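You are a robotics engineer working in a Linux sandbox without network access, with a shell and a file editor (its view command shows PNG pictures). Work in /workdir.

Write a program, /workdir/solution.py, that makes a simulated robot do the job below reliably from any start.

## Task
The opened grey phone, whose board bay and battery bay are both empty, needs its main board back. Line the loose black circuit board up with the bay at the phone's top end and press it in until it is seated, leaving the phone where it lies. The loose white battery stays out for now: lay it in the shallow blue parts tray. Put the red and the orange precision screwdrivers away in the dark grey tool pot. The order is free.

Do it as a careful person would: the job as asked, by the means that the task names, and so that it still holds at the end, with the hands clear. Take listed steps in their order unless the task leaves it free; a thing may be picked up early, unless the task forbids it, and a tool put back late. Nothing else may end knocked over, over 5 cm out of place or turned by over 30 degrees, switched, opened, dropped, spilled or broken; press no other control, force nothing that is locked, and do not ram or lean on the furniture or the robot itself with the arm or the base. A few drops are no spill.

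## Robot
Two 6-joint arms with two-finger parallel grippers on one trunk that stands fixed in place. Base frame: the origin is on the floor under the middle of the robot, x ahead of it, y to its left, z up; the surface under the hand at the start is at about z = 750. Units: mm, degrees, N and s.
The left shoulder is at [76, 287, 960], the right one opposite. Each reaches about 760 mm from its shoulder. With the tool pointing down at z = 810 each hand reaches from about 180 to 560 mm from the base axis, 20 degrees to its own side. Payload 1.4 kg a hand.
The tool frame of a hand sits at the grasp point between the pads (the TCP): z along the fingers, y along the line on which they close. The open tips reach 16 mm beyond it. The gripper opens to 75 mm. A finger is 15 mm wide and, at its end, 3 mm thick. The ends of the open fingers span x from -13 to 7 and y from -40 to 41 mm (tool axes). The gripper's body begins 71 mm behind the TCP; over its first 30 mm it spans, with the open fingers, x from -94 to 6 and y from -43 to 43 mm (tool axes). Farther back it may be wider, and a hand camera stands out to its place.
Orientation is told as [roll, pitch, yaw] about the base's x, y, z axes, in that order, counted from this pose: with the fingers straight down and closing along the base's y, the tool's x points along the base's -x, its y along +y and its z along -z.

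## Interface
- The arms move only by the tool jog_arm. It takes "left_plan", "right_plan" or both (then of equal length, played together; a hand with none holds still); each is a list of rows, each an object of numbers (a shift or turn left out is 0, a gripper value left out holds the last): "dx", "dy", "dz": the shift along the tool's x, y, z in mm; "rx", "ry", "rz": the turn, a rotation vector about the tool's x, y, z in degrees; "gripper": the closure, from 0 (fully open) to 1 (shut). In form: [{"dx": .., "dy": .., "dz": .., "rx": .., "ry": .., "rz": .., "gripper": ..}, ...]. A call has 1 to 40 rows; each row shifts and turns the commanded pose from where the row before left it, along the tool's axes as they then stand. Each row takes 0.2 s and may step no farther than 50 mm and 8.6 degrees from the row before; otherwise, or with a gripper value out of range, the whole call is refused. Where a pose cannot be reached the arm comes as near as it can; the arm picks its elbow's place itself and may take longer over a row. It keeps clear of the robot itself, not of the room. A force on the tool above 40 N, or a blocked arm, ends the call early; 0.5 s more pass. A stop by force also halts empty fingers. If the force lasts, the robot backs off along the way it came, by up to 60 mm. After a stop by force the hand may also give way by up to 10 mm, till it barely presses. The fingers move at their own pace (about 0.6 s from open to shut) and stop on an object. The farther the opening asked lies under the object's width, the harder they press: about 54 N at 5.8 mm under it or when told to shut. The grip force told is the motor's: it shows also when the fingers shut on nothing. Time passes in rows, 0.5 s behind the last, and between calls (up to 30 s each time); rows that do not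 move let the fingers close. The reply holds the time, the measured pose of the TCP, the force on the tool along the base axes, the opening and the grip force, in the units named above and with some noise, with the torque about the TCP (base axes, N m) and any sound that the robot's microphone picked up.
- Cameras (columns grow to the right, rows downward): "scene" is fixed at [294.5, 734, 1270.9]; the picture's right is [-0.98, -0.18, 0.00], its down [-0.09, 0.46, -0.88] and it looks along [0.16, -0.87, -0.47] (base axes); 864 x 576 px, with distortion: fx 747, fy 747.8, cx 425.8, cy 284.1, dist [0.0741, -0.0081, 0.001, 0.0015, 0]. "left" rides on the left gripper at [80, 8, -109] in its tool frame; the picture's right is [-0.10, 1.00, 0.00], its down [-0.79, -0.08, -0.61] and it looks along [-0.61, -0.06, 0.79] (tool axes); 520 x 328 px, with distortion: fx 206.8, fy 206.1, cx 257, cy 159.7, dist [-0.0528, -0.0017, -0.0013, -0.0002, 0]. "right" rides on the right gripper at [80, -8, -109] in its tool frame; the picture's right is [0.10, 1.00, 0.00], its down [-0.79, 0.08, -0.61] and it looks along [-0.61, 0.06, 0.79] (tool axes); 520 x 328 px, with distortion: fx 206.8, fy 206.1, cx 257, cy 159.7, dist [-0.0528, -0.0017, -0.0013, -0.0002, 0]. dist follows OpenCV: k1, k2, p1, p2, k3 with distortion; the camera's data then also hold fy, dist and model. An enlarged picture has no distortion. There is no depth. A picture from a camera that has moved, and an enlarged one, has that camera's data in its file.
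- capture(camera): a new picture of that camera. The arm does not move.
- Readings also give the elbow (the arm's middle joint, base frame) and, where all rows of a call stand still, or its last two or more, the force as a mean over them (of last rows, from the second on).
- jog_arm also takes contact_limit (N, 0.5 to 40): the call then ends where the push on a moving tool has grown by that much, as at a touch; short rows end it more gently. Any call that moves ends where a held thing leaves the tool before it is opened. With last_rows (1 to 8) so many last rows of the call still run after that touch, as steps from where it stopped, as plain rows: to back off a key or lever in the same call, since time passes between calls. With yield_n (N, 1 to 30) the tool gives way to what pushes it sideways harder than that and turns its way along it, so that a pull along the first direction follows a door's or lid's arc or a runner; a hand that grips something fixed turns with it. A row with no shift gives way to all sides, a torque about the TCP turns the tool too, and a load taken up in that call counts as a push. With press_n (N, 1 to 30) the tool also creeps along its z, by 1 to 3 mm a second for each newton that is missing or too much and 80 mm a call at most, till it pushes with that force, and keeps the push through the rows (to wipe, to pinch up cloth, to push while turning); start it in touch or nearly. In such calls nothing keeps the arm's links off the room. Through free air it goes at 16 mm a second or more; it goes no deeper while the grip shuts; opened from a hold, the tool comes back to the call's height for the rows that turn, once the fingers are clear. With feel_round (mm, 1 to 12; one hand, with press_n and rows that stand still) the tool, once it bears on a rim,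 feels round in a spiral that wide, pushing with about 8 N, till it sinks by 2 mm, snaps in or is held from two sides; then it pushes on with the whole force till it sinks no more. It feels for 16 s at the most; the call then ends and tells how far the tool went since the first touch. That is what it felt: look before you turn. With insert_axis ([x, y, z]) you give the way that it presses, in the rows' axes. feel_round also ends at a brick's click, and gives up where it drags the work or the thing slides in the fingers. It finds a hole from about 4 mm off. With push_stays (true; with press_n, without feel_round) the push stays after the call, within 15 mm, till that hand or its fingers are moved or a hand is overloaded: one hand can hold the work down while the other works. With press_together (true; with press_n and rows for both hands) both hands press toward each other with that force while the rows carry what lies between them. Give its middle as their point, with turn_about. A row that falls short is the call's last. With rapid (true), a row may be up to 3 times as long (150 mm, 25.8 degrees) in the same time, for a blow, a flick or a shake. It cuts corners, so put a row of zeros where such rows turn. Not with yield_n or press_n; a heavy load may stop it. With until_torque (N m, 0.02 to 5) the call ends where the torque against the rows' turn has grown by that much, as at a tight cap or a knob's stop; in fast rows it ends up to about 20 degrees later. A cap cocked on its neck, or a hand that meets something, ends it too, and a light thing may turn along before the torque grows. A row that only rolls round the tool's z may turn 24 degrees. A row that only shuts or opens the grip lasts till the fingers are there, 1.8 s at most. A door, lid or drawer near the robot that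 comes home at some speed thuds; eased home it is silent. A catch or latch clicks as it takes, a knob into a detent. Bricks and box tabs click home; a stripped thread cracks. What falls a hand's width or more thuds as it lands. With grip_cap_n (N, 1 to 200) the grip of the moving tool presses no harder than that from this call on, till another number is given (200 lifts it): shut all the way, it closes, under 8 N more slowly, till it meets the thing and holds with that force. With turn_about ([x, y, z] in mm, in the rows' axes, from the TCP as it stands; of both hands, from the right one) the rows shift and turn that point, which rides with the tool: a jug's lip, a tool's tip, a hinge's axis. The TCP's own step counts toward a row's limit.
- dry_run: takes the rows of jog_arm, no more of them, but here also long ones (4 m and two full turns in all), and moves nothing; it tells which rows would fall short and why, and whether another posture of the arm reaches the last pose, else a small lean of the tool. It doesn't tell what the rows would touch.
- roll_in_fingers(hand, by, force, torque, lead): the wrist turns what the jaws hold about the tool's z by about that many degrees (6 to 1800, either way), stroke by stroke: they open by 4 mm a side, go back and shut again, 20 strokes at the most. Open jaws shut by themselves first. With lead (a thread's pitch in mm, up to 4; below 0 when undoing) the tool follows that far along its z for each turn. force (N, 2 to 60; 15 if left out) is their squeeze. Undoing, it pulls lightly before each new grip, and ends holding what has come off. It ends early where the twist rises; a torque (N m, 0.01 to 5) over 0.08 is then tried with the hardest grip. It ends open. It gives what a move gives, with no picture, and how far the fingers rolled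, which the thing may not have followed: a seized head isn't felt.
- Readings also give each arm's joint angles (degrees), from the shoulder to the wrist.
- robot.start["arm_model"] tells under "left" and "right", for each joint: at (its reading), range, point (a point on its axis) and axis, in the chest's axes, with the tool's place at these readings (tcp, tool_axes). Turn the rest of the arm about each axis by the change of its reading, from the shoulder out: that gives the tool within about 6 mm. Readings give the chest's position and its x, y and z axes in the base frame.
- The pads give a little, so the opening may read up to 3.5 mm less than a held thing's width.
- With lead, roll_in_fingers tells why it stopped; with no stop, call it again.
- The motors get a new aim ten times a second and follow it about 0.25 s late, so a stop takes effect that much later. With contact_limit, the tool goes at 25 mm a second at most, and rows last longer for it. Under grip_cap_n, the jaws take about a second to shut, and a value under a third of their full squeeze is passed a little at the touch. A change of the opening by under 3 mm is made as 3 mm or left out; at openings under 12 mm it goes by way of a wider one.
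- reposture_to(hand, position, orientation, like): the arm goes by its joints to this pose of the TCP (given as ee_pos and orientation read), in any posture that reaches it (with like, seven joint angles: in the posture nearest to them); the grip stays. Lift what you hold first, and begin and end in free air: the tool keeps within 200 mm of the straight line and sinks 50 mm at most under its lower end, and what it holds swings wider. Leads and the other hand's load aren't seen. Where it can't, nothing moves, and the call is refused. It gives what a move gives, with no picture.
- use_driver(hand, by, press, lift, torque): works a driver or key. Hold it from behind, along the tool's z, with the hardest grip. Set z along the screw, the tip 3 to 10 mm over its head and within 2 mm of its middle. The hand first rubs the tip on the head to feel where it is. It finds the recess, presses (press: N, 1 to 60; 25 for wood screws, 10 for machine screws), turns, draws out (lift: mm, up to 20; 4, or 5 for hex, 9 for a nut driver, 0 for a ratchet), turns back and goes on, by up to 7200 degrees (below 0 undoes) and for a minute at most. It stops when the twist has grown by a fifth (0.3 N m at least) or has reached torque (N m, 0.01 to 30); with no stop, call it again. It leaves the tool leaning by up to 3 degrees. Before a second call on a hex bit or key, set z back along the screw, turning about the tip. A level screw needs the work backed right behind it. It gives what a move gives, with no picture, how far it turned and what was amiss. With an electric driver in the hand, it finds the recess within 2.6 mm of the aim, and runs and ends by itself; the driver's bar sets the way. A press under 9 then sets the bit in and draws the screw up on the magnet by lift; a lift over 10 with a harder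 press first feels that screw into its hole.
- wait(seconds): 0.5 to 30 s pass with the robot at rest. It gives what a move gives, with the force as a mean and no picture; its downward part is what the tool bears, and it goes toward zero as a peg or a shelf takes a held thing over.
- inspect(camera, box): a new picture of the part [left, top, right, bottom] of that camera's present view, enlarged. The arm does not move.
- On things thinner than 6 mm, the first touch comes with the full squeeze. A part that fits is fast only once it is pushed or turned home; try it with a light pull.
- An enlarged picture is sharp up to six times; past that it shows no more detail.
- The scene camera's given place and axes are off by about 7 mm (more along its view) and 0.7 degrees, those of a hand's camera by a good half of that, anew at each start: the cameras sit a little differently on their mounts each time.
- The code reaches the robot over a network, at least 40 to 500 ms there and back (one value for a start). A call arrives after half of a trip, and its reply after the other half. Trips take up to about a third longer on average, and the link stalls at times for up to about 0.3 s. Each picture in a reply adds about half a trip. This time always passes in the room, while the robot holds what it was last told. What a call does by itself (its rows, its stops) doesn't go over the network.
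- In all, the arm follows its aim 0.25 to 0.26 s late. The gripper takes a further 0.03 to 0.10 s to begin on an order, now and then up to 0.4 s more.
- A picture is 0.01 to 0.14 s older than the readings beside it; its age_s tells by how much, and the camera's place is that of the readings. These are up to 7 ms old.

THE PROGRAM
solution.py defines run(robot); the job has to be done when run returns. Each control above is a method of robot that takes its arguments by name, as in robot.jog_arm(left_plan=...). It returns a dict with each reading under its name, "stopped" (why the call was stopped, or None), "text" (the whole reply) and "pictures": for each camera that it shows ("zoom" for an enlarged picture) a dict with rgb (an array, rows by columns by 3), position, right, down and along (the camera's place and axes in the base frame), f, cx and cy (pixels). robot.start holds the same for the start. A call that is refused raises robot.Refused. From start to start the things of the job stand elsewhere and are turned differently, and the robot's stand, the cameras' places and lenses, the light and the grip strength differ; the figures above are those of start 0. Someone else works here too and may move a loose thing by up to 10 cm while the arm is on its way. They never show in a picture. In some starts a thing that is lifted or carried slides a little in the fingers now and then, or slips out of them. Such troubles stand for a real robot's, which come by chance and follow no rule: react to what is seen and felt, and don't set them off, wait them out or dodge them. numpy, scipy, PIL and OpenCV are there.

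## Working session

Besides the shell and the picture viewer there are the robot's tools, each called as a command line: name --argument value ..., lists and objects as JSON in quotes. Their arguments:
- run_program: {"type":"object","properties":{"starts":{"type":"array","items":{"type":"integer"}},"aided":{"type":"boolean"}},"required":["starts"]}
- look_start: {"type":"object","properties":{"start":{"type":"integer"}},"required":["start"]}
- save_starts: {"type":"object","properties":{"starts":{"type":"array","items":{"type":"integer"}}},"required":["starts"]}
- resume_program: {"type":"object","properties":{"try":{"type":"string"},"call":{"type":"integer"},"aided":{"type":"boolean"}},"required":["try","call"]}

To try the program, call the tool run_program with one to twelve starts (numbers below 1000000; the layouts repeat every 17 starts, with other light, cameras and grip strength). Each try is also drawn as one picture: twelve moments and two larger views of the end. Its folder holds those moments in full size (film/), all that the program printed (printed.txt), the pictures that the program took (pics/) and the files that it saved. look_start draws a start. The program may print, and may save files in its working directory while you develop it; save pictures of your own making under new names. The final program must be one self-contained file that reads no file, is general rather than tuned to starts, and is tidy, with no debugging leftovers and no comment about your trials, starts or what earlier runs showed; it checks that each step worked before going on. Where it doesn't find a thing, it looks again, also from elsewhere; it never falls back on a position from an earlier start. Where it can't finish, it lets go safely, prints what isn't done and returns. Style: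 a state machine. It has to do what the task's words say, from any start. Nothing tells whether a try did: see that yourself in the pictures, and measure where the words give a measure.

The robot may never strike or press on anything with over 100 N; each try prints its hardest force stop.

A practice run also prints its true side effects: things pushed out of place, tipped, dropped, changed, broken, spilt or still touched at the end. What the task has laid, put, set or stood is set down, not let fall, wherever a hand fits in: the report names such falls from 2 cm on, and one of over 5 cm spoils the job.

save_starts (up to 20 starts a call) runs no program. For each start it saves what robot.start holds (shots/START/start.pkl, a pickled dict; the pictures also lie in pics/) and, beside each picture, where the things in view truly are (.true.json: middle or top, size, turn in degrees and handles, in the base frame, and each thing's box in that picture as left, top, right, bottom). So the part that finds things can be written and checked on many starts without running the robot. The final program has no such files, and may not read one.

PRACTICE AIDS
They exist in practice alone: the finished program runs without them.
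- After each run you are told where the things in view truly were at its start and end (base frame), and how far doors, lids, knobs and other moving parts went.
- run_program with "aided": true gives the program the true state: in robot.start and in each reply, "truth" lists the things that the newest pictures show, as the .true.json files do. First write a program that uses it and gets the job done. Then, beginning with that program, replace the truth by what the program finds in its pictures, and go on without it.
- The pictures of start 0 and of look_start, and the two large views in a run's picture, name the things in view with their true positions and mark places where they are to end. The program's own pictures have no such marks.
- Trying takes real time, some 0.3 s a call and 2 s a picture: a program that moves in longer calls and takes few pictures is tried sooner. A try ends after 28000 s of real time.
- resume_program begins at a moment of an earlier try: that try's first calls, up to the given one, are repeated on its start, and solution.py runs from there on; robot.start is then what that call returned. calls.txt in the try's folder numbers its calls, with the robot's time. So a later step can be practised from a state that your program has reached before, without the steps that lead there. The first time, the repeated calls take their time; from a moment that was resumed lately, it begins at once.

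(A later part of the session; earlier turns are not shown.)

```bash
cd /workdir; wc -l dev/src/*; cat dev/mk.sh; cat dev/src/10_head.py dev/src/20_parts.py
```

```text
   92 dev/src/10_head.py
  251 dev/src/20_parts.py
  260 dev/src/30_vision.py
  396 dev/src/40_arm.py
  261 dev/src/50_plan.py
  578 dev/src/60_job.py
 1838 total
#!/bin/bash
cd /workdir; python3 - "$@" <<'P'
import glob,sys
s='\n\n\n'.join(open(f).read().strip('\n') for f in sorted(glob.glob('dev/src/*.py')))+'\n'
for f in sys.argv[1:]: s+=open('dev/'+f+'.py').read()
compile(s,'solution.py','exec'); open('solution.py','w').write(s)
P
"""Seat a phone's main board, lay its battery in the tray and put two screwdrivers in the pot.

Things are found by matching simple models of them to the pictures. Every fit of a thing that
lies flat also tells how the arm truly stands, which corrects its readings. Lengths are in mm,
angles in degrees, and poses are 4 x 4 matrices in the base frame unless they are named otherwise.
"""
import copy
import functools
import itertools
from collections import Counter
from dataclasses import dataclass, replace

import cv2
import numpy as np
from numpy.linalg import inv, norm
from scipy.optimize import least_squares
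from scipy.spatial.transform import Rotation

TABLE = 750.0
SIDES = ("left", "right")


class Setback(Exception):
    """A step did not work; the state machine lets go and looks again."""


# ---------------------------------------------------------------- poses

def rigid(shift=(0, 0, 0), turn=(0, 0, 0)):
    """Pose from a shift and a rotation vector."""
    pose = np.eye(4)
    pose[:3, :3] = cv2.Rodrigues(np.radians(np.array(turn, float)))[0]
    pose[:3, 3] = shift
    return pose


def lying(x, y, yaw):
    """Pose of a thing that lies on the table."""
    return rigid((x, y, TABLE), (0, 0, yaw))


def from_axes(position, axes):
    u, _, vt = np.linalg.svd(np.array(axes, float).T)
    pose = rigid(position)
    pose[:3, :3] = u @ vt
    return pose


def pointing(yaw=0.0, lean=0.0, roll=0.0):
    """The tool's turn: fingers down, then leaning away from its camera and rolled sideways."""
    return (rigid(turn=(0, 0, yaw)) @ rigid(turn=(roll, 0, 0)) @ rigid(turn=(0, -lean, 0))
            @ np.diag([-1.0, 1.0, -1.0, 1.0]))


def apply(pose, points):
    return np.asarray(points, float) @ pose[:3, :3].T + pose[:3, 3]


def raised(pose, height):
    return rigid((0, 0, height)) @ pose


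def turn_of(pose):
    return Rotation.from_matrix(pose[:3, :3]).as_rotvec(degrees=True)


def heading(vector):
    return float(np.degrees(np.arctan2(vector[1], vector[0])))


def yaw_of(pose):
    return heading(pose[:2, 0])


def tilt_of(pose):
    return heading((pose[2, 2], norm(pose[:2, 2])))


def propped(pose):
    """Whether a thing at this pose lies on something else than the table."""
    return abs(pose[2, 3] - TABLE) + tilt_of(pose) > 0.1


def gap(a, b):
    """Level distance between two poses."""
    return float(norm(a[:2, 3] - b[:2, 3]))


def line(start, end, spacing):
    return np.linspace(start, end, int(norm(np.subtract(end, start)) / spacing) + 2)


# ---------------------------------------------------------------- what the things look like

MAT = (88, 98, 118)
COLOUR_AXES = np.array([[0.2, 0.2, 0.2], [1.0, -1.0, 0.0], [0.5, 0.5, -1.0]], np.float32)


def tones(rgb):
    """Logarithmic brightness and two colour axes; a colour cast only shifts them."""
    return np.log(np.asarray(rgb, np.float32) + 14) @ COLOUR_AXES.T


@dataclass
class Contour:
    """Points on edges, the edges' directions, the colour step from right to left of each, and how
    far the real edges may lie from them."""
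    points: np.ndarray
    along: np.ndarray
    steps: np.ndarray
    slack: float = 0.35


def colour_step(inside, outside):
    inside, outside = np.asarray(inside, float), np.asarray(outside, float)
    return (inside - outside) @ COLOUR_AXES.T / ((inside + outside).mean(-1, keepdims=True) / 2 + 14)


def outline(x0, x1, y0, y1, radius, spacing):
    """Evenly spaced points, anticlockwise round a rounded rectangle, and their directions."""
    corners = ((x1 - radius, y1 - radius), (x0 + radius, y1 - radius),
               (x0 + radius, y0 + radius), (x1 - radius, y0 + radius))
    arcs = [np.radians(90 * k + np.linspace(0, 90, 7)) for k in range(4)]
    ring = np.vstack([c + radius * np.c_[np.cos(a), np.sin(a)] for c, a in zip(corners, arcs)])
    ring = np.vstack([ring, ring[:1]])
    length = np.r_[0, np.cumsum(norm(np.diff(ring, axis=0), axis=1))]
    count = max(10, int(length[-1] / spacing))

    def at(shift):
        s = ((np.arange(count) + 0.5) * length[-1] / count + shift) % length[-1]
        return np.c_[np.interp(s, length, ring[:, 0]), np.interp(s, length, ring[:, 1])]

    along = at(0.2) - at(-0.2)
    return at(0.0), along / norm(along, axis=1, keepdims=True)


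class Part:
    """A thing as coloured patches (x0, x1, y0, y1, corner radius, height, colour, sharp), seen
    from above and painted in their order. The first patch or `box` gives its outline. `level` is
    the height of what is seen, `top` that of the thing, and `grain` the size of telling detail."""

    FINE, MARGIN, REACH, GROUND = 0.2, 6, 4, MAT
    LIKELY, SURE = 0.12, 0.15
    YAWS, STRETCHES = np.arange(0, 360, 6), (1.0,)

    def __init__(self, name, patches, level, top, grain, spacing=1.5, box=None):
        self.name, self.level, self.top, self.grain = name, level, top, grain
        box = np.array(box or patches[0][:4], float).reshape(2, 2)
        self.middle, self.half = box.mean(1), np.diff(box).ravel() / 2
        self.radius = float(norm(self.half))
        self.size = 2 * (self.half + self.MARGIN)
        self.paint = np.full((*np.round(self.size / self.FINE).astype(int), 3), self.GROUND, np.uint8)
        owner = np.full(self.paint.shape[:2], -1, np.int16)
        for k, patch in enumerate(patches):
            ring = np.round(self.cell(outline(*patch[:5], self.FINE)[0])[:, ::-1]).astype(np.int32)
            cv2.fillPoly(self.paint, [ring], patch[6])
            cv2.fillPoly(owner, [ring], k)
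        points, along, steps = [], [], []
        for k, patch in enumerate(patches):
            ring, way = outline(*patch[:5], spacing)
            inner, outer = (tuple(np.round(self.cell(ring + s * way[:, ::-1] * (-1, 1))).astype(int).T)
                            for s in (0.5, -0.5))
            step = colour_step(self.paint[inner], self.paint[outer])
            keep = (owner[inner] == k) & (owner[outer] < k) & (norm(step, axis=1) > 0.1) & patch[7]
            points.append(np.c_[ring, np.full(len(ring), patch[5])][keep])
            along.append(np.c_[way, np.zeros(len(way))][keep])
            steps.append(step[keep])
        self.contour = Contour(np.vstack(points), np.vstack(along), np.vstack(steps))

    def cell(self, points):
        return (points - self.middle + self.size / 2) / self.FINE - 0.5

    def features(self, rgb, grain):
        """What is compared between the template and a picture, both seen from above."""
        image = tones(rgb)
        image[..., 0] -= 0.6 * cv2.GaussianBlur(image[..., 0], (0, 0), 12 / grain)
        return image

    def template(self, grain):
        rows, columns = np.round(self.size / grain).astype(int)
        small = cv2.resize(self.paint, (columns, rows), interpolation=cv2.INTER_AREA)
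        return self.features(cv2.GaussianBlur(small.astype(np.float32), (0, 0), 0.8), grain)

    def edges(self, eye):
        """The contour as it is seen from this point of the thing's frame."""
        return self.contour

    def centre(self, pose):
        return apply(pose, (*self.middle, self.level))

    def corners(self, margin=0.0, height=0.0):
        return np.array([(*(self.middle + (self.half + margin) * signs), height)
                         for signs in ((-1, -1), (1, -1), (1, 1), (-1, 1))])

    def block(self):
        return np.vstack([self.corners(0.5, 0), self.corners(0.5, min(self.top, 9))])

    def border(self, margin=0.0):
        corners = self.corners(margin)
        return np.vstack([line(a, b, 8) for a, b in zip(corners, np.roll(corners, 1, 0))])

    def distance(self, pose, points):
        """Level distance of points from the thing's outline, 0 inside it."""
        local = apply(inv(pose), points)[:, :2]
        return norm(np.maximum(np.abs(local - self.middle) - self.half, 0), axis=1)


class Tray(Part):
    """Known by its blue alone. On the sides that face the camera its outline is its foot."""

    MARGIN, REACH = 18, 9
    YAWS = np.arange(0, 180, 6)

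    def features(self, rgb, grain):
        return np.clip(-tones(rgb)[..., 1:].sum(-1, keepdims=True) / 0.2 - 1.8, 0, 1)

    def edges(self, eye):
        points = self.contour.points.copy()
        outward = self.contour.along[:, 1::-1] * (1, -1)
        points[((eye - points)[:, :2] * outward).sum(1) > 0, 2] = 0
        return replace(self.contour, points=points, slack=0.9)


class Wall(Part):
    """The space of a tray's wall alone."""

    def distance(self, pose, points):
        inside = (self.half - 5 - np.abs(apply(inv(pose), points)[:, :2])).min(1)
        return np.maximum(super().distance(pose, points), inside)


class Driver(Part):
    """A screwdriver, known by its handle's hue. Its x runs from the cap's end to the tip."""

    SURE = 0.45
    HANDLE = np.array([(8.5, 3.7), (15, 3.2), (22, 2.9), (35, 3.8), (58, 3.8), (67.5, 2.0)])

    def __init__(self, name, colour):
        super().__init__(name, [(8.5, 67, -3.5, 3.5, 1, 4.5, colour, True)],
                         level=4.5, top=11, grain=1.5, box=(0, 102, -5.5, 5.5))
        self.hue = tones(colour)[1:]

    def tint(self, rgb):
        """How much of the handle's colour each pixel has, and whether its hue is the handle's."""
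        colours = tones(rgb)[..., 1:] / (self.hue @ self.hue)
        along, across = colours @ self.hue, colours @ (self.hue[::-1] * (1, -1))
        return along, np.abs(across) < 0.3 * along + 0.05

    def features(self, rgb, grain):
        along, alike = self.tint(rgb)
        ground = cv2.morphologyEx(along, cv2.MORPH_OPEN, np.ones((int(14 / grain),) * 2))
        return np.float32(alike * np.clip((along - np.maximum(ground, 0)) / 0.35 - 0.45, 0, 1))[..., None]


class Round(Part):
    """An upright tube, known by its thin, lighter rim."""

    GROUND, LIKELY = (42, 42, 45), 0.24
    YAWS, STRETCHES = (0,), (0.88, 0.92, 0.96, 1.0, 1.04, 1.08, 1.12)
    WALL = 4.0

    def features(self, rgb, grain):
        light = tones(rgb)[..., 0]
        return np.clip(light - cv2.GaussianBlur(light, (0, 0), 3 / grain), -0.06, 0.06)[..., None]

    def distance(self, pose, points):
        out = norm(np.asarray(points)[:, :2] - pose[:2, 3], axis=1) - self.half[0]
        return np.maximum(np.maximum(out, -out - self.WALL), 0)


class Column(Round):
    """A round space that the hands keep out of."""

    WALL = np.inf


def disc(x, y, radius, height, colour):
    return (x - radius, x + radius, y - radius, y + radius, radius, height, colour, True)


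def plates(height, colour, *boxes):
    return [(*box, 0.2, height, colour, True) for box in boxes]


GOLD, BRASS, COPPER, STEEL = (200, 170, 100), (150, 130, 80), (210, 140, 95), (175, 180, 180)
DARK, FRAME, FLOOR, WHITE, PURPLE = (42, 44, 48), (62, 65, 68), (140, 145, 150), (215, 215, 218), (100, 75, 150)

# The board's and the phone's x run toward the phone's top; the phone's origin is its bay's middle.
BOARD = Part("main board", [
    (-23, 23, -33.4, 33.4, 5, 0.3, (50, 58, 72), True),
    *plates(1.3, STEEL, (-15.9, 2.2, -25.9, -10.9), (-17.4, -4.3, -9.7, 7.4), (-11.9, 1.1, 8.7, 25.7)),
    *plates(2.3, COPPER, (-11.9, 1.6, -24.7, -12.3), (-8, 0.4, 9.6, 22.9)),
    *plates(1.2, STEEL, (-13.8, -4.7, -31.7, -27.1), (-1, 5.3, -30.9, -25.7), (-9.9, -0.8, 26.8, 31.4),
            (13.2, 20.4, -14.8, -8.2), (15.8, 20.5, -24.9, -16.9)),
    *plates(1.8, BRASS, (-21.2, -18.2, -26.3, -18.7), (-21.4, -18.9, -7.9, 5.6), (-20.9, -18.4, 16.8, 26.4),
            (-16, -13.5, 14.3, 22.9), (7.8, 10.4, -25.8, -18.1)),
    (2.6, 5.7, 9.7, 25.2, 0.3, 1.2, STEEL, False),
    (6.7, 18.2, 7.5, 27.6, 2, 3.2, (130, 135, 140), False),
    *[disc(12.8, y, 2.5, 3.3, DARK) for y in (12.75, 22)],
    *[disc(x, y, 1.95, 1, GOLD) for x, y in ((-20.1, -13.05), (-20.1, 12.75), (8.7, -29.85), (5.7, 29.65))],
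], level=1.5, top=4, grain=2.0)

PHONE = Part("phone", [
    (-126.5, 25.7, -36, 36, 9, 5, FRAME, False),
    (-102, 23.6, -33.7, 33.7, 4, 3, FLOOR, False),
    (-100.7, -26.45, -31.15, 29.65, 1, 3, (172, 178, 178), True),
    *plates(3.5, FRAME, (-24.55, -23.2, -33.6, 33.6)),
    *plates(3, (55, 55, 57), (-102, -25, 0.8, 13.75)),
    *plates(5.5, (165, 90, 45), (-25.7, -23.45, 1.25, 13.25)),
    (-14.1, 1.9, -17.75, 8.3, 1, 3, (190, 150, 142), True),
    (7.8, 19.7, 6.3, 28.15, 1, 3, DARK, True),
    (15.25, 22.2, -9.1, 3.65, 1, 3, DARK, True),
    (-123, -105, 5, 33, 2, 4, (45, 90, 65), False),
    (-122, -106, -8.5, 2, 0.3, 5, (190, 120, 65), False),
    (-113, -106, -4, 5, 0.3, 6, WHITE, False),
    *[disc(x, y, 1.78, 3, GOLD) for x, y in
      ((-19.95, -14.65), (-19.95, 12.25), (16.8, -29.55), (8.95, 9.3), (9.85, 30.05))],
], level=3.5, top=6, grain=3.0)

BATTERY = Part("battery", [
    (-31, 31, -36.3, 36.3, 2, 4, WHITE, True),
    (-30.2, -19.3, -36.2, 36.2, 0.5, 4, PURPLE, True),
    (-28, -22, -18, 18, 0.5, 4, (150, 135, 180), False),
    (-11, 23, 10, 18.5, 0.5, 4, (165, 155, 190), False),
    (-14, 26, 26, 32, 0.5, 4, (135, 135, 138), False),
], level=4, top=4, grain=2.5, spacing=2.0)

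RED = Driver("red screwdriver", (140, 22, 26))
ORANGE = Driver("orange screwdriver", (175, 110, 22))
TRAY = Tray("tray", [(-60, 60, -47.2, 47.2, 5, 16, (35, 100, 175), True)], level=12, top=16, grain=4.0, spacing=3.0)
TRAY_WALL = Wall("tray's wall", [(-60, 60, -47.2, 47.2, 5, 16, DARK, True)], level=12, top=16, grain=4.0)
POT = Round("tool pot", [disc(0, 0, 35, 80, (72, 74, 82)), disc(0, 0, 31.5, 80, DARK)],
            level=80, top=80, grain=1.6, spacing=3.0)
BOTTLE = Column("bottle", [disc(0, 0, 55, 0, WHITE)], level=162, top=325, grain=4.0)
POTTED = Column("screwdrivers in the pot", [disc(0, 0, 48, 0, WHITE)], level=80, top=112, grain=4.0)
DRIVERS = (RED, ORANGE)
TRAY_FLOOR, POT_FLOOR, BAY_FLOOR = 2.0, 7.0, 4.5


def room(points, things):
    """How far these points stay from all the things, given as {part: pose}."""
    return min((np.hypot(part.distance(pose, points), np.maximum(points[:, 2] - TABLE - part.top, 0)).min()
                for part, pose in things.items()), default=np.inf)
```

```bash
cd /workdir; cat dev/src/30_vision.py
```

```text
# ---------------------------------------------------------------- pictures

class Picture:
    """A picture with its lens. `pose` is the camera's; `hidden` marks what the hand covers."""

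    def __init__(self, data):
        self.rgb = np.asarray(data["rgb"], np.float32)
        self.focal = np.array([data["f"], data.get("fy", data["f"])], float)
        self.centre = np.array([data["cx"], data["cy"]], float)
        self.dist = np.array(data.get("dist", np.zeros(5)), float)
        self.pose = from_axes(data["position"], [data[k] for k in ("right", "down", "along")])
        self.hidden = np.zeros(self.rgb.shape[:2], np.uint8)

    def pixels(self, points):
        """Pixels of points given in the camera's frame."""
        flat = np.clip(points[..., :2] / np.maximum(points[..., 2:], 1.0), -1.8, 1.8)
        x, y, r2 = flat[..., 0], flat[..., 1], (flat ** 2).sum(-1)
        k1, k2, p1, p2, k3 = self.dist
        gain = 1 + r2 * (k1 + r2 * (k2 + r2 * k3))
        bent = np.stack([x * gain + 2 * p1 * x * y + p2 * (r2 + 2 * x * x),
                         y * gain + p1 * (r2 + 2 * y * y) + 2 * p2 * x * y], -1)
        return bent * self.focal + self.centre

    def project(self, points):
        return self.pixels(apply(inv(self.pose), points))

    def shows(self, pixels, border=2):
        rows, columns = self.hidden.shape
        inside = ((pixels >= border) & (pixels < (columns - border, rows - border))).all(-1)
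        cells = np.where(inside[..., None], pixels, 0).astype(int)
        return inside & (self.hidden[cells[..., 1], cells[..., 0]] == 0)

    def hide(self, points):
        """Marks the hull of points, given in the camera's frame, as covered."""
        hull = cv2.convexHull(np.round(self.pixels(points)).astype(np.int32))
        cv2.fillConvexPoly(self.hidden, hull, 1)

    def covered_by(self, points):
        """A copy in which the hull of these points of the base frame is hidden too."""
        other = copy.copy(self)
        other.hidden = self.hidden.copy()
        if len(points):
            other.hide(apply(inv(self.pose), points))
        return other

    def sample(self, pixels, rgb=None):
        return cv2.remap(self.rgb if rgb is None else rgb, pixels.astype(np.float32), None,
                         cv2.INTER_LINEAR, borderMode=cv2.BORDER_REPLICATE)

    def plan(self, centre, radius, grain, height):
        """The level plane at this height seen from above (rows along x), and where it shows."""
        ticks = np.arange(-int(radius / grain), int(radius / grain) + 1) * grain
        x, y = np.meshgrid(centre[0] + ticks, centre[1] + ticks, indexing="ij")
        pixels = self.project(np.stack([x, y, np.full_like(x, TABLE + height)], -1))
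        detail = grain * self.focal[0] / norm(self.pose[:3, 3] - (*centre, TABLE + height))
        rgb = cv2.GaussianBlur(self.rgb, (0, 0), max(0.5, 0.5 * detail))
        return self.sample(pixels, rgb), self.shows(pixels)

    def on_level(self, pixels, height):
        """Where the rays of these pixels meet a level plane."""
        lens = np.array([[self.focal[0], 0, self.centre[0]], [0, self.focal[1], self.centre[1]], [0, 0, 1]])
        flat = cv2.undistortPoints(np.array(pixels, float).reshape(-1, 1, 2), lens, self.dist)[:, 0]
        rays = np.c_[flat, np.ones(len(flat))] @ self.pose[:3, :3].T
        return self.pose[:3, 3] + rays * (TABLE + height - self.pose[2, 3]) / np.minimum(rays[:, 2:], -0.01)


def peaks(scores, count, spread):
    """The highest places of a score map, at least `spread` cells apart."""
    scores = scores.copy()
    for _ in range(count):
        row, column = np.unravel_index(np.argmax(scores), scores.shape)
        yield float(scores[row, column]), row, column
        cv2.circle(scores, (int(column), int(row)), int(spread), -1.0, -1)


def match(part, picture, centre, radius, grain, yaws, count=1):
    """The best (score, pose) for a part whose middle lies within `radius` of `centre`. Where
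    several are asked for, their middles have to show. Stretches allow for a wrong camera tilt."""
    rgb, shown = picture.plan(centre, radius + part.radius + part.MARGIN + 2, grain, part.level)
    if shown.sum() < 50:
        return []
    rgb[~shown] = np.median(rgb[shown], axis=0)
    plan, model = part.features(rgb, grain), part.template(grain)
    plan[~shown] = model.mean((0, 1))
    model -= model.mean((0, 1))
    size, cells = plan.shape[0], model.shape[0] * model.shape[1]
    middle = (size - 1) / 2
    best, best_yaw = np.full((size, size), -1, np.float32), np.zeros((size, size), np.float32)
    away = (centre - picture.pose[:2, 3])[::-1] / norm(centre - picture.pose[:2, 3])
    for yaw, stretch in itertools.product(yaws, part.STRETCHES):
        shape = rigid(turn=(0, 0, yaw))[:2, :2] @ (stretch * (np.eye(2) + (stretch - 1) * np.outer(away, away)))
        spin = np.c_[shape, middle * (1 - shape.sum(1))]
        turned = cv2.warpAffine(plan, spin, (size, size), borderMode=cv2.BORDER_REPLICATE)
        product = cv2.matchTemplate(turned, model, cv2.TM_CCORR)
        sums, squares = (cv2.boxFilter(image, -1, model.shape[1::-1], anchor=(0, 0), normalize=False)
                         [:product.shape[0], :product.shape[1]] for image in (turned, turned ** 2))
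        spread = np.atleast_3d(squares - sums ** 2 / cells).sum(-1)
        score = 2 * product / (spread + (model ** 2).sum())
        spin[:, 2] -= (np.array(model.shape[1::-1]) - 1) / 2
        score = cv2.warpAffine(score, spin, (size, size), borderValue=-1,
                               flags=cv2.INTER_LINEAR | cv2.WARP_INVERSE_MAP)
        best_yaw[score > best] = yaw
        best = np.maximum(best, score)
    if count > 1:
        best[~shown] = -1
    return [(score, lying(centre[0] + (row - middle) * grain, centre[1] + (column - middle) * grain,
                          best_yaw[row, column]) @ rigid((*-part.middle, 0)))
            for score, row, column in peaks(best, count, part.radius / grain)]


def find_edges(picture, pixels, normals, steps, reach):
    """How far along its normal each edge truly lies, and whether it was found."""
    ticks = np.arange(-np.ceil(reach) - 2, np.ceil(reach) + 2.1, 0.5)
    line = pixels[:, None] + ticks[:, None] * normals[:, None]
    sideways = normals[:, None, ::-1] * (1, -1)
    rgb = sum(picture.sample(line + k * sideways) for k in (-1.2, 0, 1.2)) / 3
    level = cv2.blur(rgb.mean(-1), (13, 1)) + 14
    rgb = cv2.GaussianBlur(rgb, (7, 1), 1.2)
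    size = norm(steps, axis=1, keepdims=True)
    fall = np.einsum("ntc,nc->nt", (rgb[:, :-4] - rgb[:, 4:]) @ COLOUR_AXES.T, steps / size) / level[:, 2:-2]
    ticks, inner = ticks[3:-3], fall[:, 1:-1]
    crest = (inner >= fall[:, :-2]) & (inner >= fall[:, 2:])
    merit = crest * np.minimum(inner, size) * (1 - 0.5 * (ticks / (reach + 1)) ** 2)
    rows, at = np.arange(len(pixels)), merit.argmax(1)
    before, top, after = (fall[rows, at + k] for k in range(3))
    shift = 0.25 * (before - after) / np.minimum(before - 2 * top + after, -1e-6)
    found = crest[rows, at] & (top > np.maximum(0.12 * size[:, 0], 0.025))
    return ticks[at] + np.clip(shift, -0.5, 0.5), found


@dataclass
class Fit:
    values: np.ndarray
    covariance: np.ndarray
    support: float
    shown: float

    def sound(self, least=0.6):
        return self.support > least and self.shown > 0.25


def fit_contour(picture, contour, place, covariance, reach):
    """Fits the values v of place(v), the thing's pose in the camera's frame, to the picture's
    edges. `covariance` is that of v beforehand. Strong edges are first sought within `reach` mm;
    faint ones join once the fit is close."""
    weight = np.linalg.cholesky(inv(covariance)).T
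    values = np.zeros(len(covariance))
    scale = picture.focal[0] / np.median(apply(place(values), contour.points)[:, 2])
    strong = norm(contour.steps, axis=1) > 0.2
    for span in np.geomspace(max(reach * scale, 2.5), 2.0, 7):
        pose = place(values)
        pixels = picture.pixels(apply(pose, contour.points))
        way = picture.pixels(apply(pose, contour.points + 0.3 * contour.along)) - pixels
        normals = way[:, ::-1] * (-1, 1) / np.maximum(norm(way, axis=1, keepdims=True), 1e-9)
        shown = picture.shows(pixels)
        offsets, found = find_edges(picture, pixels, normals, contour.steps, span)
        use = shown & found & (strong | (span < max(1.3 * scale, 3.1)))
        if use.sum() < 12:
            return Fit(values, covariance, 0.0, float(shown.mean()))
        targets = pixels[use] + offsets[use, None] * normals[use]
        noise = max(0.6, (contour.slack - 0.35) * scale) * np.sqrt(max(use.sum() / 40, 1))

        def misses(v):
            return ((picture.pixels(apply(place(v), contour.points[use])) - targets) * normals[use]).sum(1)

        def residuals(v):
            miss = misses(v)
            return np.r_[miss / np.sqrt(1 + (3 * miss / span) ** 2) / noise, weight @ v]

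        result = least_squares(residuals, values, x_scale=np.sqrt(np.diag(covariance)), max_nfev=8)
        values = result.x
    close = np.abs(misses(values)) < max(1.2, contour.slack * scale)
    return Fit(values, inv(result.jac.T @ result.jac), close.sum() / shown.sum(), float(shown.mean()))


def pinpoint(part, picture, guesses, radius, yaws, spread, least):
    """Finds a part that is off the table, near one of the guesses, in all six freedoms; None if it
    isn't there."""
    best = None
    for guess in guesses:
        frame = guess @ inv(lying(0, 0, 0))
        local = copy.copy(picture)
        local.pose = inv(frame) @ picture.pose
        for _, pose in match(part, local, part.middle, radius, 0.6 * part.grain, yaws):
            fit = fit_contour(local, part.contour, lambda v: inv(local.pose) @ pose @ rigid(v[:3], v[3:]),
                              np.diag(np.square(spread)), 4)
            if fit.sound(least):
                best, least = frame @ pose @ rigid(fit.values[:3], fit.values[3:]), fit.support + 0.04
    return best


def find_propped(part, picture, flat):
    """Finds a part that seems to lie at `flat`, but may lie higher or lean on something."""
    ray, spread = part.centre(flat) - picture.pose[:3, 3], (3, 3, 4, 6, 6, 4)
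    props = ((2, 0, 0), (8, 0, 0), (16, 0, 0), (9, 14, 0), (9, -14, 0), (9, 0, 14), (9, 0, -14))
    guesses = [rigid(ray * height / ray[2]) @ flat @ rigid(turn=(*tilt, 0)) for height, *tilt in props]
    pose = pinpoint(part, picture, guesses, 8, (-4, 0, 4), spread, 0.5)
    return pose if pose is None else pinpoint(part, picture, [pose], 4, (0,), spread, 0.5)


def strip(driver, picture, pose):
    """The picture along a screwdriver's axis, equally far past both ends of its handle: the x of
    the rows, the y of the columns, where the handle is, and what shows."""
    x, y = driver.HANDLE[[0, -1], 0].mean() + np.arange(-64, 64.1, 0.5), np.arange(-12, 12.1, 0.5)
    pixels = picture.project(apply(pose, np.stack(np.broadcast_arrays(x[:, None], y, driver.level), -1)))
    rgb = picture.sample(pixels, cv2.GaussianBlur(picture.rgb, (0, 0), 0.8))
    ground = cv2.blur(np.median(rgb.mean(-1), axis=1)[:, None], (1, 7))
    along, alike = driver.tint(rgb * np.clip(70 / (ground[..., None] + 2), 1, 4))
    shown = picture.shows(pixels)
    along *= alike & shown
    mask = np.uint8(along > max(0.3, 0.6 * np.percentile(along, 98)))
    _, labels, stats, _ = cv2.connectedComponentsWithStats(cv2.morphologyEx(mask, cv2.MORPH_CLOSE, np.ones((5, 7))))
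    return x, y, (labels > 0) & (stats[labels, cv2.CC_STAT_AREA] > 100), shown


def trace(driver, picture, pose):
    """Corrects a screwdriver's pose by its handle's axis and visible ends; None if it isn't there."""
    start, end = driver.HANDLE[[0, -1], 0]
    for _ in range(3):
        x, y, handle, shown = strip(driver, picture, pose)
        widths = handle.sum(1) / 2
        rows = np.flatnonzero(widths >= 2)
        whole = rows[shown[rows][:, np.abs(y) < 5].all(1)]
        if len(whole) < 36:
            return None
        middles = handle[whole] @ y / (2 * widths[whole])
        slope, offset = np.polyfit(x[whole], middles, 1)
        shifts = [x[row] - place for row, way, place in ((rows[0], -4, start), (rows[-1], 4, end))
                  if 0 <= row + way < len(x) and shown[row + way, np.abs(y) < 3].all()]
        if not shifts:
            return None
        pose = pose @ rigid((0, offset, 0), (0, 0, heading((1, slope)))) @ rigid((np.mean(shifts), 0, 0))
    straight = np.std(middles - slope * x[whole] - offset) < 0.75 and 3 < np.median(widths[whole]) < 12
    unbroken = np.mean(((widths >= 2) | ~shown[:, np.abs(y) < 3].all(1))[rows[0]:rows[-1]]) > 0.75
    return pose if straight and unbroken and -22 < shifts[-1] - shifts[0] < 12 else None


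def right_way_round(driver, picture, pose, guess):
    """The pose or its reverse, by the handle's waist and taper; where they don't show, by `guess`."""
    x, y, handle, shown = strip(driver, picture, pose)
    radii, model = handle.sum(1) / 4, np.interp(x, *driver.HANDLE.T)
    known = shown[:, np.abs(y) < 5].all(1) & (np.abs(x - x.mean()) < 27.5)
    uneven = (model - model[::-1]) * known * known[::-1]
    likeness = (radii - radii[::-1]) @ uneven / max(uneven @ uneven, 5) + 0.3 * pose[:3, 0] @ guess[:3, 0]
    return pose if likeness > 0 else pose @ rigid((2 * x.mean(), 0, 0), (0, 0, 180))


def find_bottle(picture):
    """The bottle's pose, by the green band on its blue label, or None."""
    colours = tones(cv2.GaussianBlur(picture.rgb, (0, 0), 0.7))
    cold = (colours[..., 1] < -0.3) & (picture.hidden == 0)
    near_blue = cv2.dilate(np.uint8(cold & (colours[..., 2] < -0.45)), np.ones((7, 7))) > 0
    _, labels = cv2.connectedComponents(np.uint8(cold & (colours[..., 2] > -0.1)))
    for label, seam in Counter(labels[near_blue & (labels > 0)]).most_common(3):
        band = picture.on_level(np.argwhere(labels == label)[:, ::-1], BOTTLE.level)[:, :2]
        away = np.median(band, axis=0) - picture.pose[:2, 3]
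        width = np.ptp(band @ (away[::-1] * (1, -1))) / norm(away)
        if seam > 15 and 45 < width < 120:
            return lying(*(np.median(band, axis=0) + 36 * away / norm(away)), 0)
    return None
```

```bash
cd /workdir; cat dev/src/40_arm.py
```

```text
# ---------------------------------------------------------------- the arms

TIP = np.array([1.2, 0.0, 16.0])
FINGER = np.array([[-23.6, 0, -8], [-4.5, 0, 16], [6.6, 0, 16], [6.6, 2.7, 16], [8.6, 6.3, -13.4],
                   [9.1, 14.8, -35]])
FINGER_ROOT = np.array([[-94, 0, -58], [-94, 10, -71], [9, 38, -71], [9, 0, -71]])
PALM = np.array(list(itertools.product((-94, 12), (-78, 78), (-71, -101))), float)
WIDEST = 75.0
CHEST_FRONT, PEDESTAL_FRONT, PEDESTAL_TOP = 115.0, 160.0, 855.0
ACROSS_CHEST = 68.0


def fingers(points, width):
    """Both fingers' points at this opening, from those of one finger."""
    return [(points + (0, width / 2, 0)) * (1, side, 1) for side in (1, -1)]


@functools.lru_cache(maxsize=64)
def hand_points(width):
    """Points on the fingers, and points on the hand's body, camera and wrist, in the tool's frame."""
    edges = [*zip(FINGER, FINGER[1:]), (FINGER[0], FINGER_ROOT[0]), (FINGER[2], FINGER_ROOT[3]),
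             (FINGER[-1], FINGER_ROOT[2]), ((-4.5, 2.7, 16), (-23.6, 5, -8)), ((-23.6, 5, -8), FINGER_ROOT[1])]
    finger = np.vstack([line(a, b, 4) for a, b in edges])
    palm = [line(a, b, 14) for a, b in itertools.combinations(PALM, 2)]
    ring = np.array([(np.cos(a), np.sin(a), 0) for a in np.radians(np.arange(0, 360, 30))])
    wrist = [(-44, 0, z) + 40 * ring for z in range(-260, -100, 30)]
    camera = [(86, 0, -120) + 28 * np.roll(ring, k, axis=1) for k in range(3)]
    return np.vstack(fingers(finger, width)), np.vstack(palm + wrist + camera)


def off_trunk(tool):
    """Whether the hand is clear of the robot's own body at this pose."""
    x, _, z = apply(tool, hand_points(0)[1]).T
    return (x > np.where(z < PEDESTAL_TOP, PEDESTAL_FRONT, CHEST_FRONT)).all()


def finger_contour(width):
    points, along = [], []
    for side, line in zip((-1, 1), fingers(FINGER, width)):
        for start, end, count in zip(line, line[1:], (16, 8, 3, 14, 8)):
            points.append(start + np.outer((np.arange(count) + 0.5) / count, end - start))
            along.append(np.tile(side * (end - start) / norm(end - start), (count, 1)))
    points = np.vstack(points)
    return Contour(points, np.vstack(along), np.tile([-0.4, 0, 0], (len(points), 1)))


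class Chain:
    """The kinematics of an arm's six moving joints."""

    def __init__(self, model, chest):
        self.used = [k for k, axis in enumerate(model["axis"]) if any(axis)]
        self.zero, self.range, points, axes = (np.array(model[key], float)[self.used]
                                               for key in ("at", "range", "point", "axis"))
        self.points, self.axes = points + chest, axes / norm(axes, axis=1, keepdims=True)
        self.tool = from_axes(np.add(model["tcp"], chest), model["tool_axes"])
        self.range[0, 1] = min(self.range[0, 1], ACROSS_CHEST)

    def links(self, joints):
        pose, poses = np.eye(4), []
        for point, axis, angle in zip(self.points, self.axes, joints - self.zero):
            step = rigid(turn=axis * angle)
            step[:3, 3] = point - step[:3, :3] @ point
            pose = pose @ step
            poses.append(pose)
        return np.array(poses)

    def forward(self, joints):
        return self.links(joints)[-1] @ self.tool

    def slopes(self, links, point):
        """How a point on the tool shifts, and how the tool turns, with each joint (per radian)."""
        axes = np.einsum("kij,kj->ki", links[:, :3, :3], self.axes)
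        points = np.einsum("kij,kj->ki", links[:, :3, :3], self.points) + links[:, :3, 3]
        return np.c_[np.cross(axes, point - points), axes].T

    def solve(self, pose, joints, margin=0.0):
        """Joint angles near the given ones that reach the pose, or None."""
        weights = np.array([1, 1, 1, 200, 200, 200.0])
        for _ in range(30):
            links = self.links(joints)
            tool = links[-1] @ self.tool
            miss = weights * np.r_[pose[:3, 3] - tool[:3, 3], np.radians(turn_of(pose @ inv(tool)))]
            if norm(miss) < 0.05:
                return joints
            slope = weights[:, None] * self.slopes(links, tool[:3, 3])
            step = np.degrees(np.linalg.solve(slope.T @ slope + 25 * np.eye(6), slope.T @ miss))
            joints = np.clip(joints + step * min(1, 25 / np.abs(step).max()),
                             self.range[:, 0] + margin, self.range[:, 1] - margin)
        return None


def between(start, end, share):
    pose = start @ rigid(turn=share * turn_of(inv(start) @ end))
    pose[:3, 3] += share * (end[:3, 3] - start[:3, 3])
    return pose


def eased(steps):
    """The shares of a way of about so many steps that slows at its end."""
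    count = int(steps) + 1
    return np.r_[1:count, count - 0.35, count - 0.1, count] / count


class Arm:
    """One arm with its camera. It keeps a Kalman estimate of the errors of its readings: joint
    offsets (0:6), the camera's shift and turn on its mount (6:12), the height (12), and a tilt
    and height (13:16) that hold only near the present pose."""

    SPREAD = np.array([0.7, 1, 1, 2.5, 2, 2, 2.5, 2.5, 5, 0.25, 0.25, 0.25, 2, 0.4, 0.4, 1.5])
    FRICTION = np.array([0.2, 0.8, 0.45, 0.3, 0.33, 0.33])
    STIFFNESS = np.array([1400, 1400, 1400, 175, 175, 175.0])

    def __init__(self, robot, side):
        self.robot, self.side = robot, side
        self.chain = Chain(robot.start["arm_model"][side], np.array(robot.start["chest position"]))
        self.errors, self.covariance = np.zeros(16), np.diag(self.SPREAD ** 2)
        self.lag = np.outer((-1, 1), self.FRICTION)
        self.read(robot.start)
        self.command = self.measured_at = self.told
        self.seed, self.shoulder = self.joints, self.chain.points[0]
        self.snapped = self.knows_fingers = self.astray = False
        self.lens = Picture(robot.start["pictures"][side])
        self.mount = inv(self.told) @ self.lens.pose

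    def read(self, reply):
        turn = Rotation.from_euler("xyz", reply[f"{self.side}_orientation"], degrees=True)
        self.told = rigid(reply[f"{self.side}_ee_pos"], turn.as_rotvec(degrees=True)) @ pointing()
        joints = np.array(reply[f"{self.side}_joint angles"], float)[self.chain.used]
        finer = self.chain.solve(self.told, joints)
        self.joints = joints if finer is None else finer
        self.width = reply[f"{self.side}_grip_width"]

    def correction(self, joints, errors):
        """What turns a pose as it is read into the true one, at these joint angles."""
        true = self.chain.forward(joints + errors[:6])
        pivot = rigid(true[:3, 3])
        local = rigid((0, 0, errors[12] + errors[15]), (errors[13], errors[14], 0))
        return pivot @ local @ inv(pivot) @ true @ inv(self.chain.forward(joints))

    def camera(self, errors):
        """The camera's true pose on the tool."""
        return rigid(errors[6:9]) @ self.mount @ rigid(turn=errors[9:12])

    @property
    def pose(self):
        return self.correction(self.joints, self.errors) @ self.told

    def pose_at(self, joints):
        return self.correction(joints, self.errors) @ self.chain.forward(joints)

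    def joints_for(self, pose, joints, margin=0.0):
        """The joint readings at which the tool truly has this pose, or None."""
        for _ in range(2):
            joints = self.chain.solve(inv(self.correction(joints, self.errors)) @ pose, joints, margin)
            if joints is None:
                return None
        return joints

    def outward(self, pose):
        way = (pose[:3, 3] - self.shoulder) * (1, 1, 0)
        return way / norm(way)

    def reaches(self, *poses):
        """Whether the arm gets to all these poses with a little to spare."""
        joints = self.seed
        for pose in poses:
            joints = self.joints_for(rigid(7 * self.outward(pose)) @ pose, joints, 3.0)
            if joints is None:
                return False
        return True

    def play(self, rows, **options):
        for first in range(0, len(rows), 40):
            reply = self.robot.jog_arm(**{f"{self.side}_plan": rows[first:first + 40]}, **options)
            self.read(reply)
            self.snapped |= "snap" in reply["text"]
            if reply["stopped"]:
                self.command, self.astray = self.told, True
                raise Setback(reply["stopped"])
            self.astray |= "out of reach" in reply["text"]

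    def restate(self):
        """Sets the commanded pose anew, in free air, where the robot may have altered it."""
        if not self.astray:
            return
        aim = np.clip(self.joints + self.lag.mean(0), *self.chain.range.T)
        command, like = self.chain.forward(aim), np.zeros(7)
        like[self.chain.used] = aim
        turn = Rotation.from_matrix((command @ pointing())[:3, :3]).as_euler("xyz", degrees=True)
        try:
            self.read(self.robot.reposture_to(hand=self.side, position=command[:3, 3].tolist(),
                                              orientation=turn.tolist(), like=like.tolist()))
            self.command, self.astray = command, False
        except self.robot.Refused as refusal:
            print(f"the {self.side} arm keeps its command: {refusal}")

    def steer(self, commands):
        """Takes the commanded pose through these, a row or a few for each."""
        rows = []
        for goal in commands:
            whole = inv(self.command) @ goal
            count = int(max(norm(whole[:3, 3]) / 48, norm(turn_of(whole)) / 8.4)) + 1
            stops = [between(self.command, goal, k / count) for k in range(count + 1)]
            for before, after in zip(stops, stops[1:]):
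                step = inv(before) @ after
                rows.append(dict(zip(("dx", "dy", "dz", "rx", "ry", "rz"),
                                     map(float, np.r_[step[:3, 3], turn_of(step)]))))
            self.command = goal
        self.play(rows)

    def leading(self, joints, force):
        """The joint commands that make the fingertips push with this force from these angles."""
        links = self.chain.links(joints)
        lever = self.chain.slopes(links, apply(links[-1] @ self.chain.tool, TIP))[:3]
        return joints + force @ lever / self.STIFFNESS

    def follow(self, path, force=(0, 0, 0)):
        """Goes through joint angles. Each joint's command leads by the lag that it showed last, and
        by as much as makes the fingertips push with this force where something holds them back."""
        aims, before, ways = [], self.joints, np.zeros(6)
        for joints in path:
            after = self.leading(joints, force)
            ways = np.where(np.abs(after - before) > 0.04, np.sign(after - before), ways)
            aim = after + self.lag.mean(0) + ways * (self.lag[1] - self.lag[0]) / 2
            aims.append(np.clip(aim, *self.chain.range.T))
            before = after
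        self.steer([self.chain.forward(aim) for aim in aims])
        for row, way in enumerate((-1, 1)):
            seen = np.clip(aims[-1] - self.joints, way * self.FRICTION - 0.7, way * self.FRICTION + 0.7)
            self.lag[row] += 0.6 * (seen - self.lag[row]) * (ways == way) * (not any(force) and not self.astray)

    def relax(self):
        self.follow([self.joints])

    def move(self, goal, pace=10.0):
        """Goes in a straight line to a true pose."""
        path, start = [self.joints], self.pose
        whole = inv(start) @ goal
        for share in eased(max(norm(whole[:3, 3]) / pace, norm(turn_of(whole)) / (pace / 3))):
            path.append(self.joints_for(between(start, goal, share), path[-1]))
            if path[-1] is None:
                raise Setback("a pose is out of reach")
        self.follow(path[1:])

    def travel(self, goal, things, load):
        """Goes to a pose by the joints, as low as keeps the hand and its load clear of the things."""
        self.restate()
        body = np.vstack([*hand_points(self.width), load])
        end = self.joints_for(goal, self.seed)
        if end is None:
            raise Setback("a pose is out of reach")

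        def clearance(joints):
            points = apply(self.pose_at(joints), body)
            return min(room(points, things), points[:, 2].min() - TABLE)

        def lifted(joints, height):
            pose = self.pose_at(joints)
            rise = max(height - pose[2, 3], 0)
            return self.joints_for(rigid(rise * ((0, 0, 1) - 0.35 * self.outward(pose))) @ pose, joints)

        needed = min(18, clearance(self.joints) - 3, clearance(end) - 3)
        lowest = min(self.pose[2, 3], goal[2, 3])
        detours = [[lifted(joints, lowest + rise) for joints in (self.joints, end)] for rise in (0, 25, 55, 100, 160)]
        tucked = [np.r_[min(joints[0], self.seed[0]), self.seed[1:5], joints[5]] for joints in (self.joints, end)]
        for detour in detours + [[first, *tucked, last] for first, last in detours]:
            stops, path = [joints for joints in (self.joints, *detour, end) if joints is not None], []
            for before, after in zip(stops, stops[1:]):
                span = norm(self.chain.forward(before)[:3, 3] - self.chain.forward(after)[:3, 3])
                steps = max(span / 28, np.abs(after - before).max() / 6)
                path += [before + share * (after - before) for share in eased(steps) if steps > 0.02]
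            if all(clearance(joints) >= needed for joints in path):
                break
        else:
            raise Setback("there is no clear way")
        self.follow(path + [end])
        if self.astray:
            self.restate()
            self.move(goal)

    def drag(self, shift, push):
        """Moves the fingertips by a level shift while they push down on what is under them."""
        start, length = self.pose, norm(shift)
        way = np.r_[shift[:2], 0] / length
        for lead in np.arange(3, length + 24, max(2, length / 10)):
            sunk = np.clip(self.pose[2, 3] - start[2, 3], -12, 0)
            joints = self.joints_for(raised(rigid(lead * way), sunk) @ start, self.joints)
            if joints is None or self.astray:
                break
            self.follow([joints], (0, 0, -push))
            if (apply(self.pose, TIP) - apply(start, TIP)) @ way > length:
                break

    def settle(self, pose, level=1.0, height=2.0, turn=1.0, tries=6):
        """Corrects the pose in free air till it is within these bounds; tells whether it is."""
        for attempt in range(tries + 1):
            miss = self.pose[:3, 3] - pose[:3, 3]
            if norm(miss[:2]) < level and abs(miss[2]) < height and norm(turn_of(inv(pose) @ self.pose)) < turn:
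                return True
            joints = self.joints_for(pose, self.joints)
            if attempt == tries or joints is None:
                return False
            self.follow([joints])

    def grip(self, width, force=200.0):
        row = {"gripper": float(np.clip(1 - width / WIDEST, 0, 1))}
        self.play([row, {}], grip_cap_n=force)

    def pinch(self, force):
        """Shuts the fingers till they stand still."""
        for _ in range(4):
            before = self.width
            self.grip(0, force)
            if abs(self.width - before) < 0.4:
                break

    def picture(self, points=None):
        """A new picture: the whole view, or the part that holds these points of the base frame."""
        if points is None:
            return self.develop(Picture(self.robot.capture(camera=self.side)["pictures"][self.side]))
        pixels = self.lens.pixels(apply(inv(self.pose @ self.camera(self.errors)), points))
        shares = pixels / self.lens.hidden.shape[::-1]
        return self.enlarged((shares.min(0) + shares.max(0)) / 2, np.ptp(shares, axis=0).max())

    def enlarged(self, middle, size):
        """A new picture of a part of the view, whose middle and size are shares of the whole."""
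        half = np.clip(size, 1 / 6, 0.9) / 2
        middle, whole = np.clip(middle, half, 1 - half), self.lens.hidden.shape[::-1]
        box = [int(round(edge)) for edge in np.r_[(middle - half) * whole, (middle + half) * whole]]
        return self.develop(Picture(self.robot.inspect(camera=self.side, box=box)["pictures"]["zoom"]))

    def develop(self, picture):
        """Gives a picture its camera's true pose and marks the hand in it."""
        picture.pose = self.pose @ self.camera(self.errors)
        grown = fingers(np.vstack([FINGER + (1, 1, 1), FINGER - (1, 1, 0), FINGER_ROOT]), self.width)
        for points in (*grown, PALM):
            picture.hide(apply(inv(self.camera(self.errors)), points))
        return picture

    def fade(self):
        """Forgets the local errors as far as the tool has moved since they were measured."""
        step = inv(self.measured_at) @ self.told
        kept = np.exp(-norm(step[:3, 3]) / 150 - norm(turn_of(step)) / 40)
        fading = np.r_[np.ones(13), np.full(3, kept)]
        self.errors, self.measured_at = self.errors * fading, self.told
        self.covariance = self.covariance * np.outer(fading, fading) + np.diag((1 - fading ** 2) * self.SPREAD ** 2)

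    def learn_height(self, height):
        """Takes in the tool's true height, known by a touch."""
        self.fade()
        slope = np.array([(self.correction(self.joints, self.errors + step) @ self.told - self.pose)[2, 3]
                          for step in np.eye(16)])
        gain = self.covariance @ slope / (slope @ self.covariance @ slope + 1.0)
        self.errors = self.errors + gain * (height - self.pose[2, 3])
        self.covariance = self.covariance - np.outer(gain, slope @ self.covariance)

    def learn(self, fit):
        self.errors = self.errors + fit.values[:16]
        self.covariance = fit.covariance[:16, :16]

    def find_fingers(self):
        """Measures how the camera sits on the hand, by the open fingers' outline."""
        contour = finger_contour(self.width)
        frame = np.vstack([contour.points + shift for shift in ((0, 9, 16), (0, -9, 0))])
        picture = self.picture(apply(self.pose, frame))
        picture.hidden[:] = 0
        fit = fit_contour(picture, contour, lambda v: inv(self.camera(self.errors + v)), self.covariance, 7)
        if fit.support > 0.65:
            self.learn(fit)
            self.knows_fingers = True

    def measure(self, part, picture, guess, leeway=(15, 15, 6), least=0.6):
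        """Fits a part that lies on the table near `guess`, and with it the arm's errors; None if it
        isn't there."""
        seen = inv(self.pose) @ guess
        self.fade()

        def poses(v):
            tool = self.correction(self.joints, self.errors + v[:16]) @ self.told
            carried = tool @ seen
            return tool, lying(*carried[:2, 3], yaw_of(carried)) @ rigid((v[16], v[17], 0), (0, 0, v[18]))

        def place(v):
            tool, thing = poses(v)
            return inv(tool @ self.camera(self.errors + v[:16])) @ thing

        spread = np.diag(np.r_[np.zeros(16), leeway] ** 2)
        spread[:16, :16] = self.covariance
        fit = fit_contour(picture, part.edges((inv(guess) @ picture.pose)[:3, 3]), place, spread, part.REACH)
        surprise = fit.values[:16] @ np.linalg.solve(self.covariance, fit.values[:16])
        if not fit.sound(least) or surprise > 50:
            return None
        pose = poses(fit.values)[1]
        self.learn(fit)
        return pose
```

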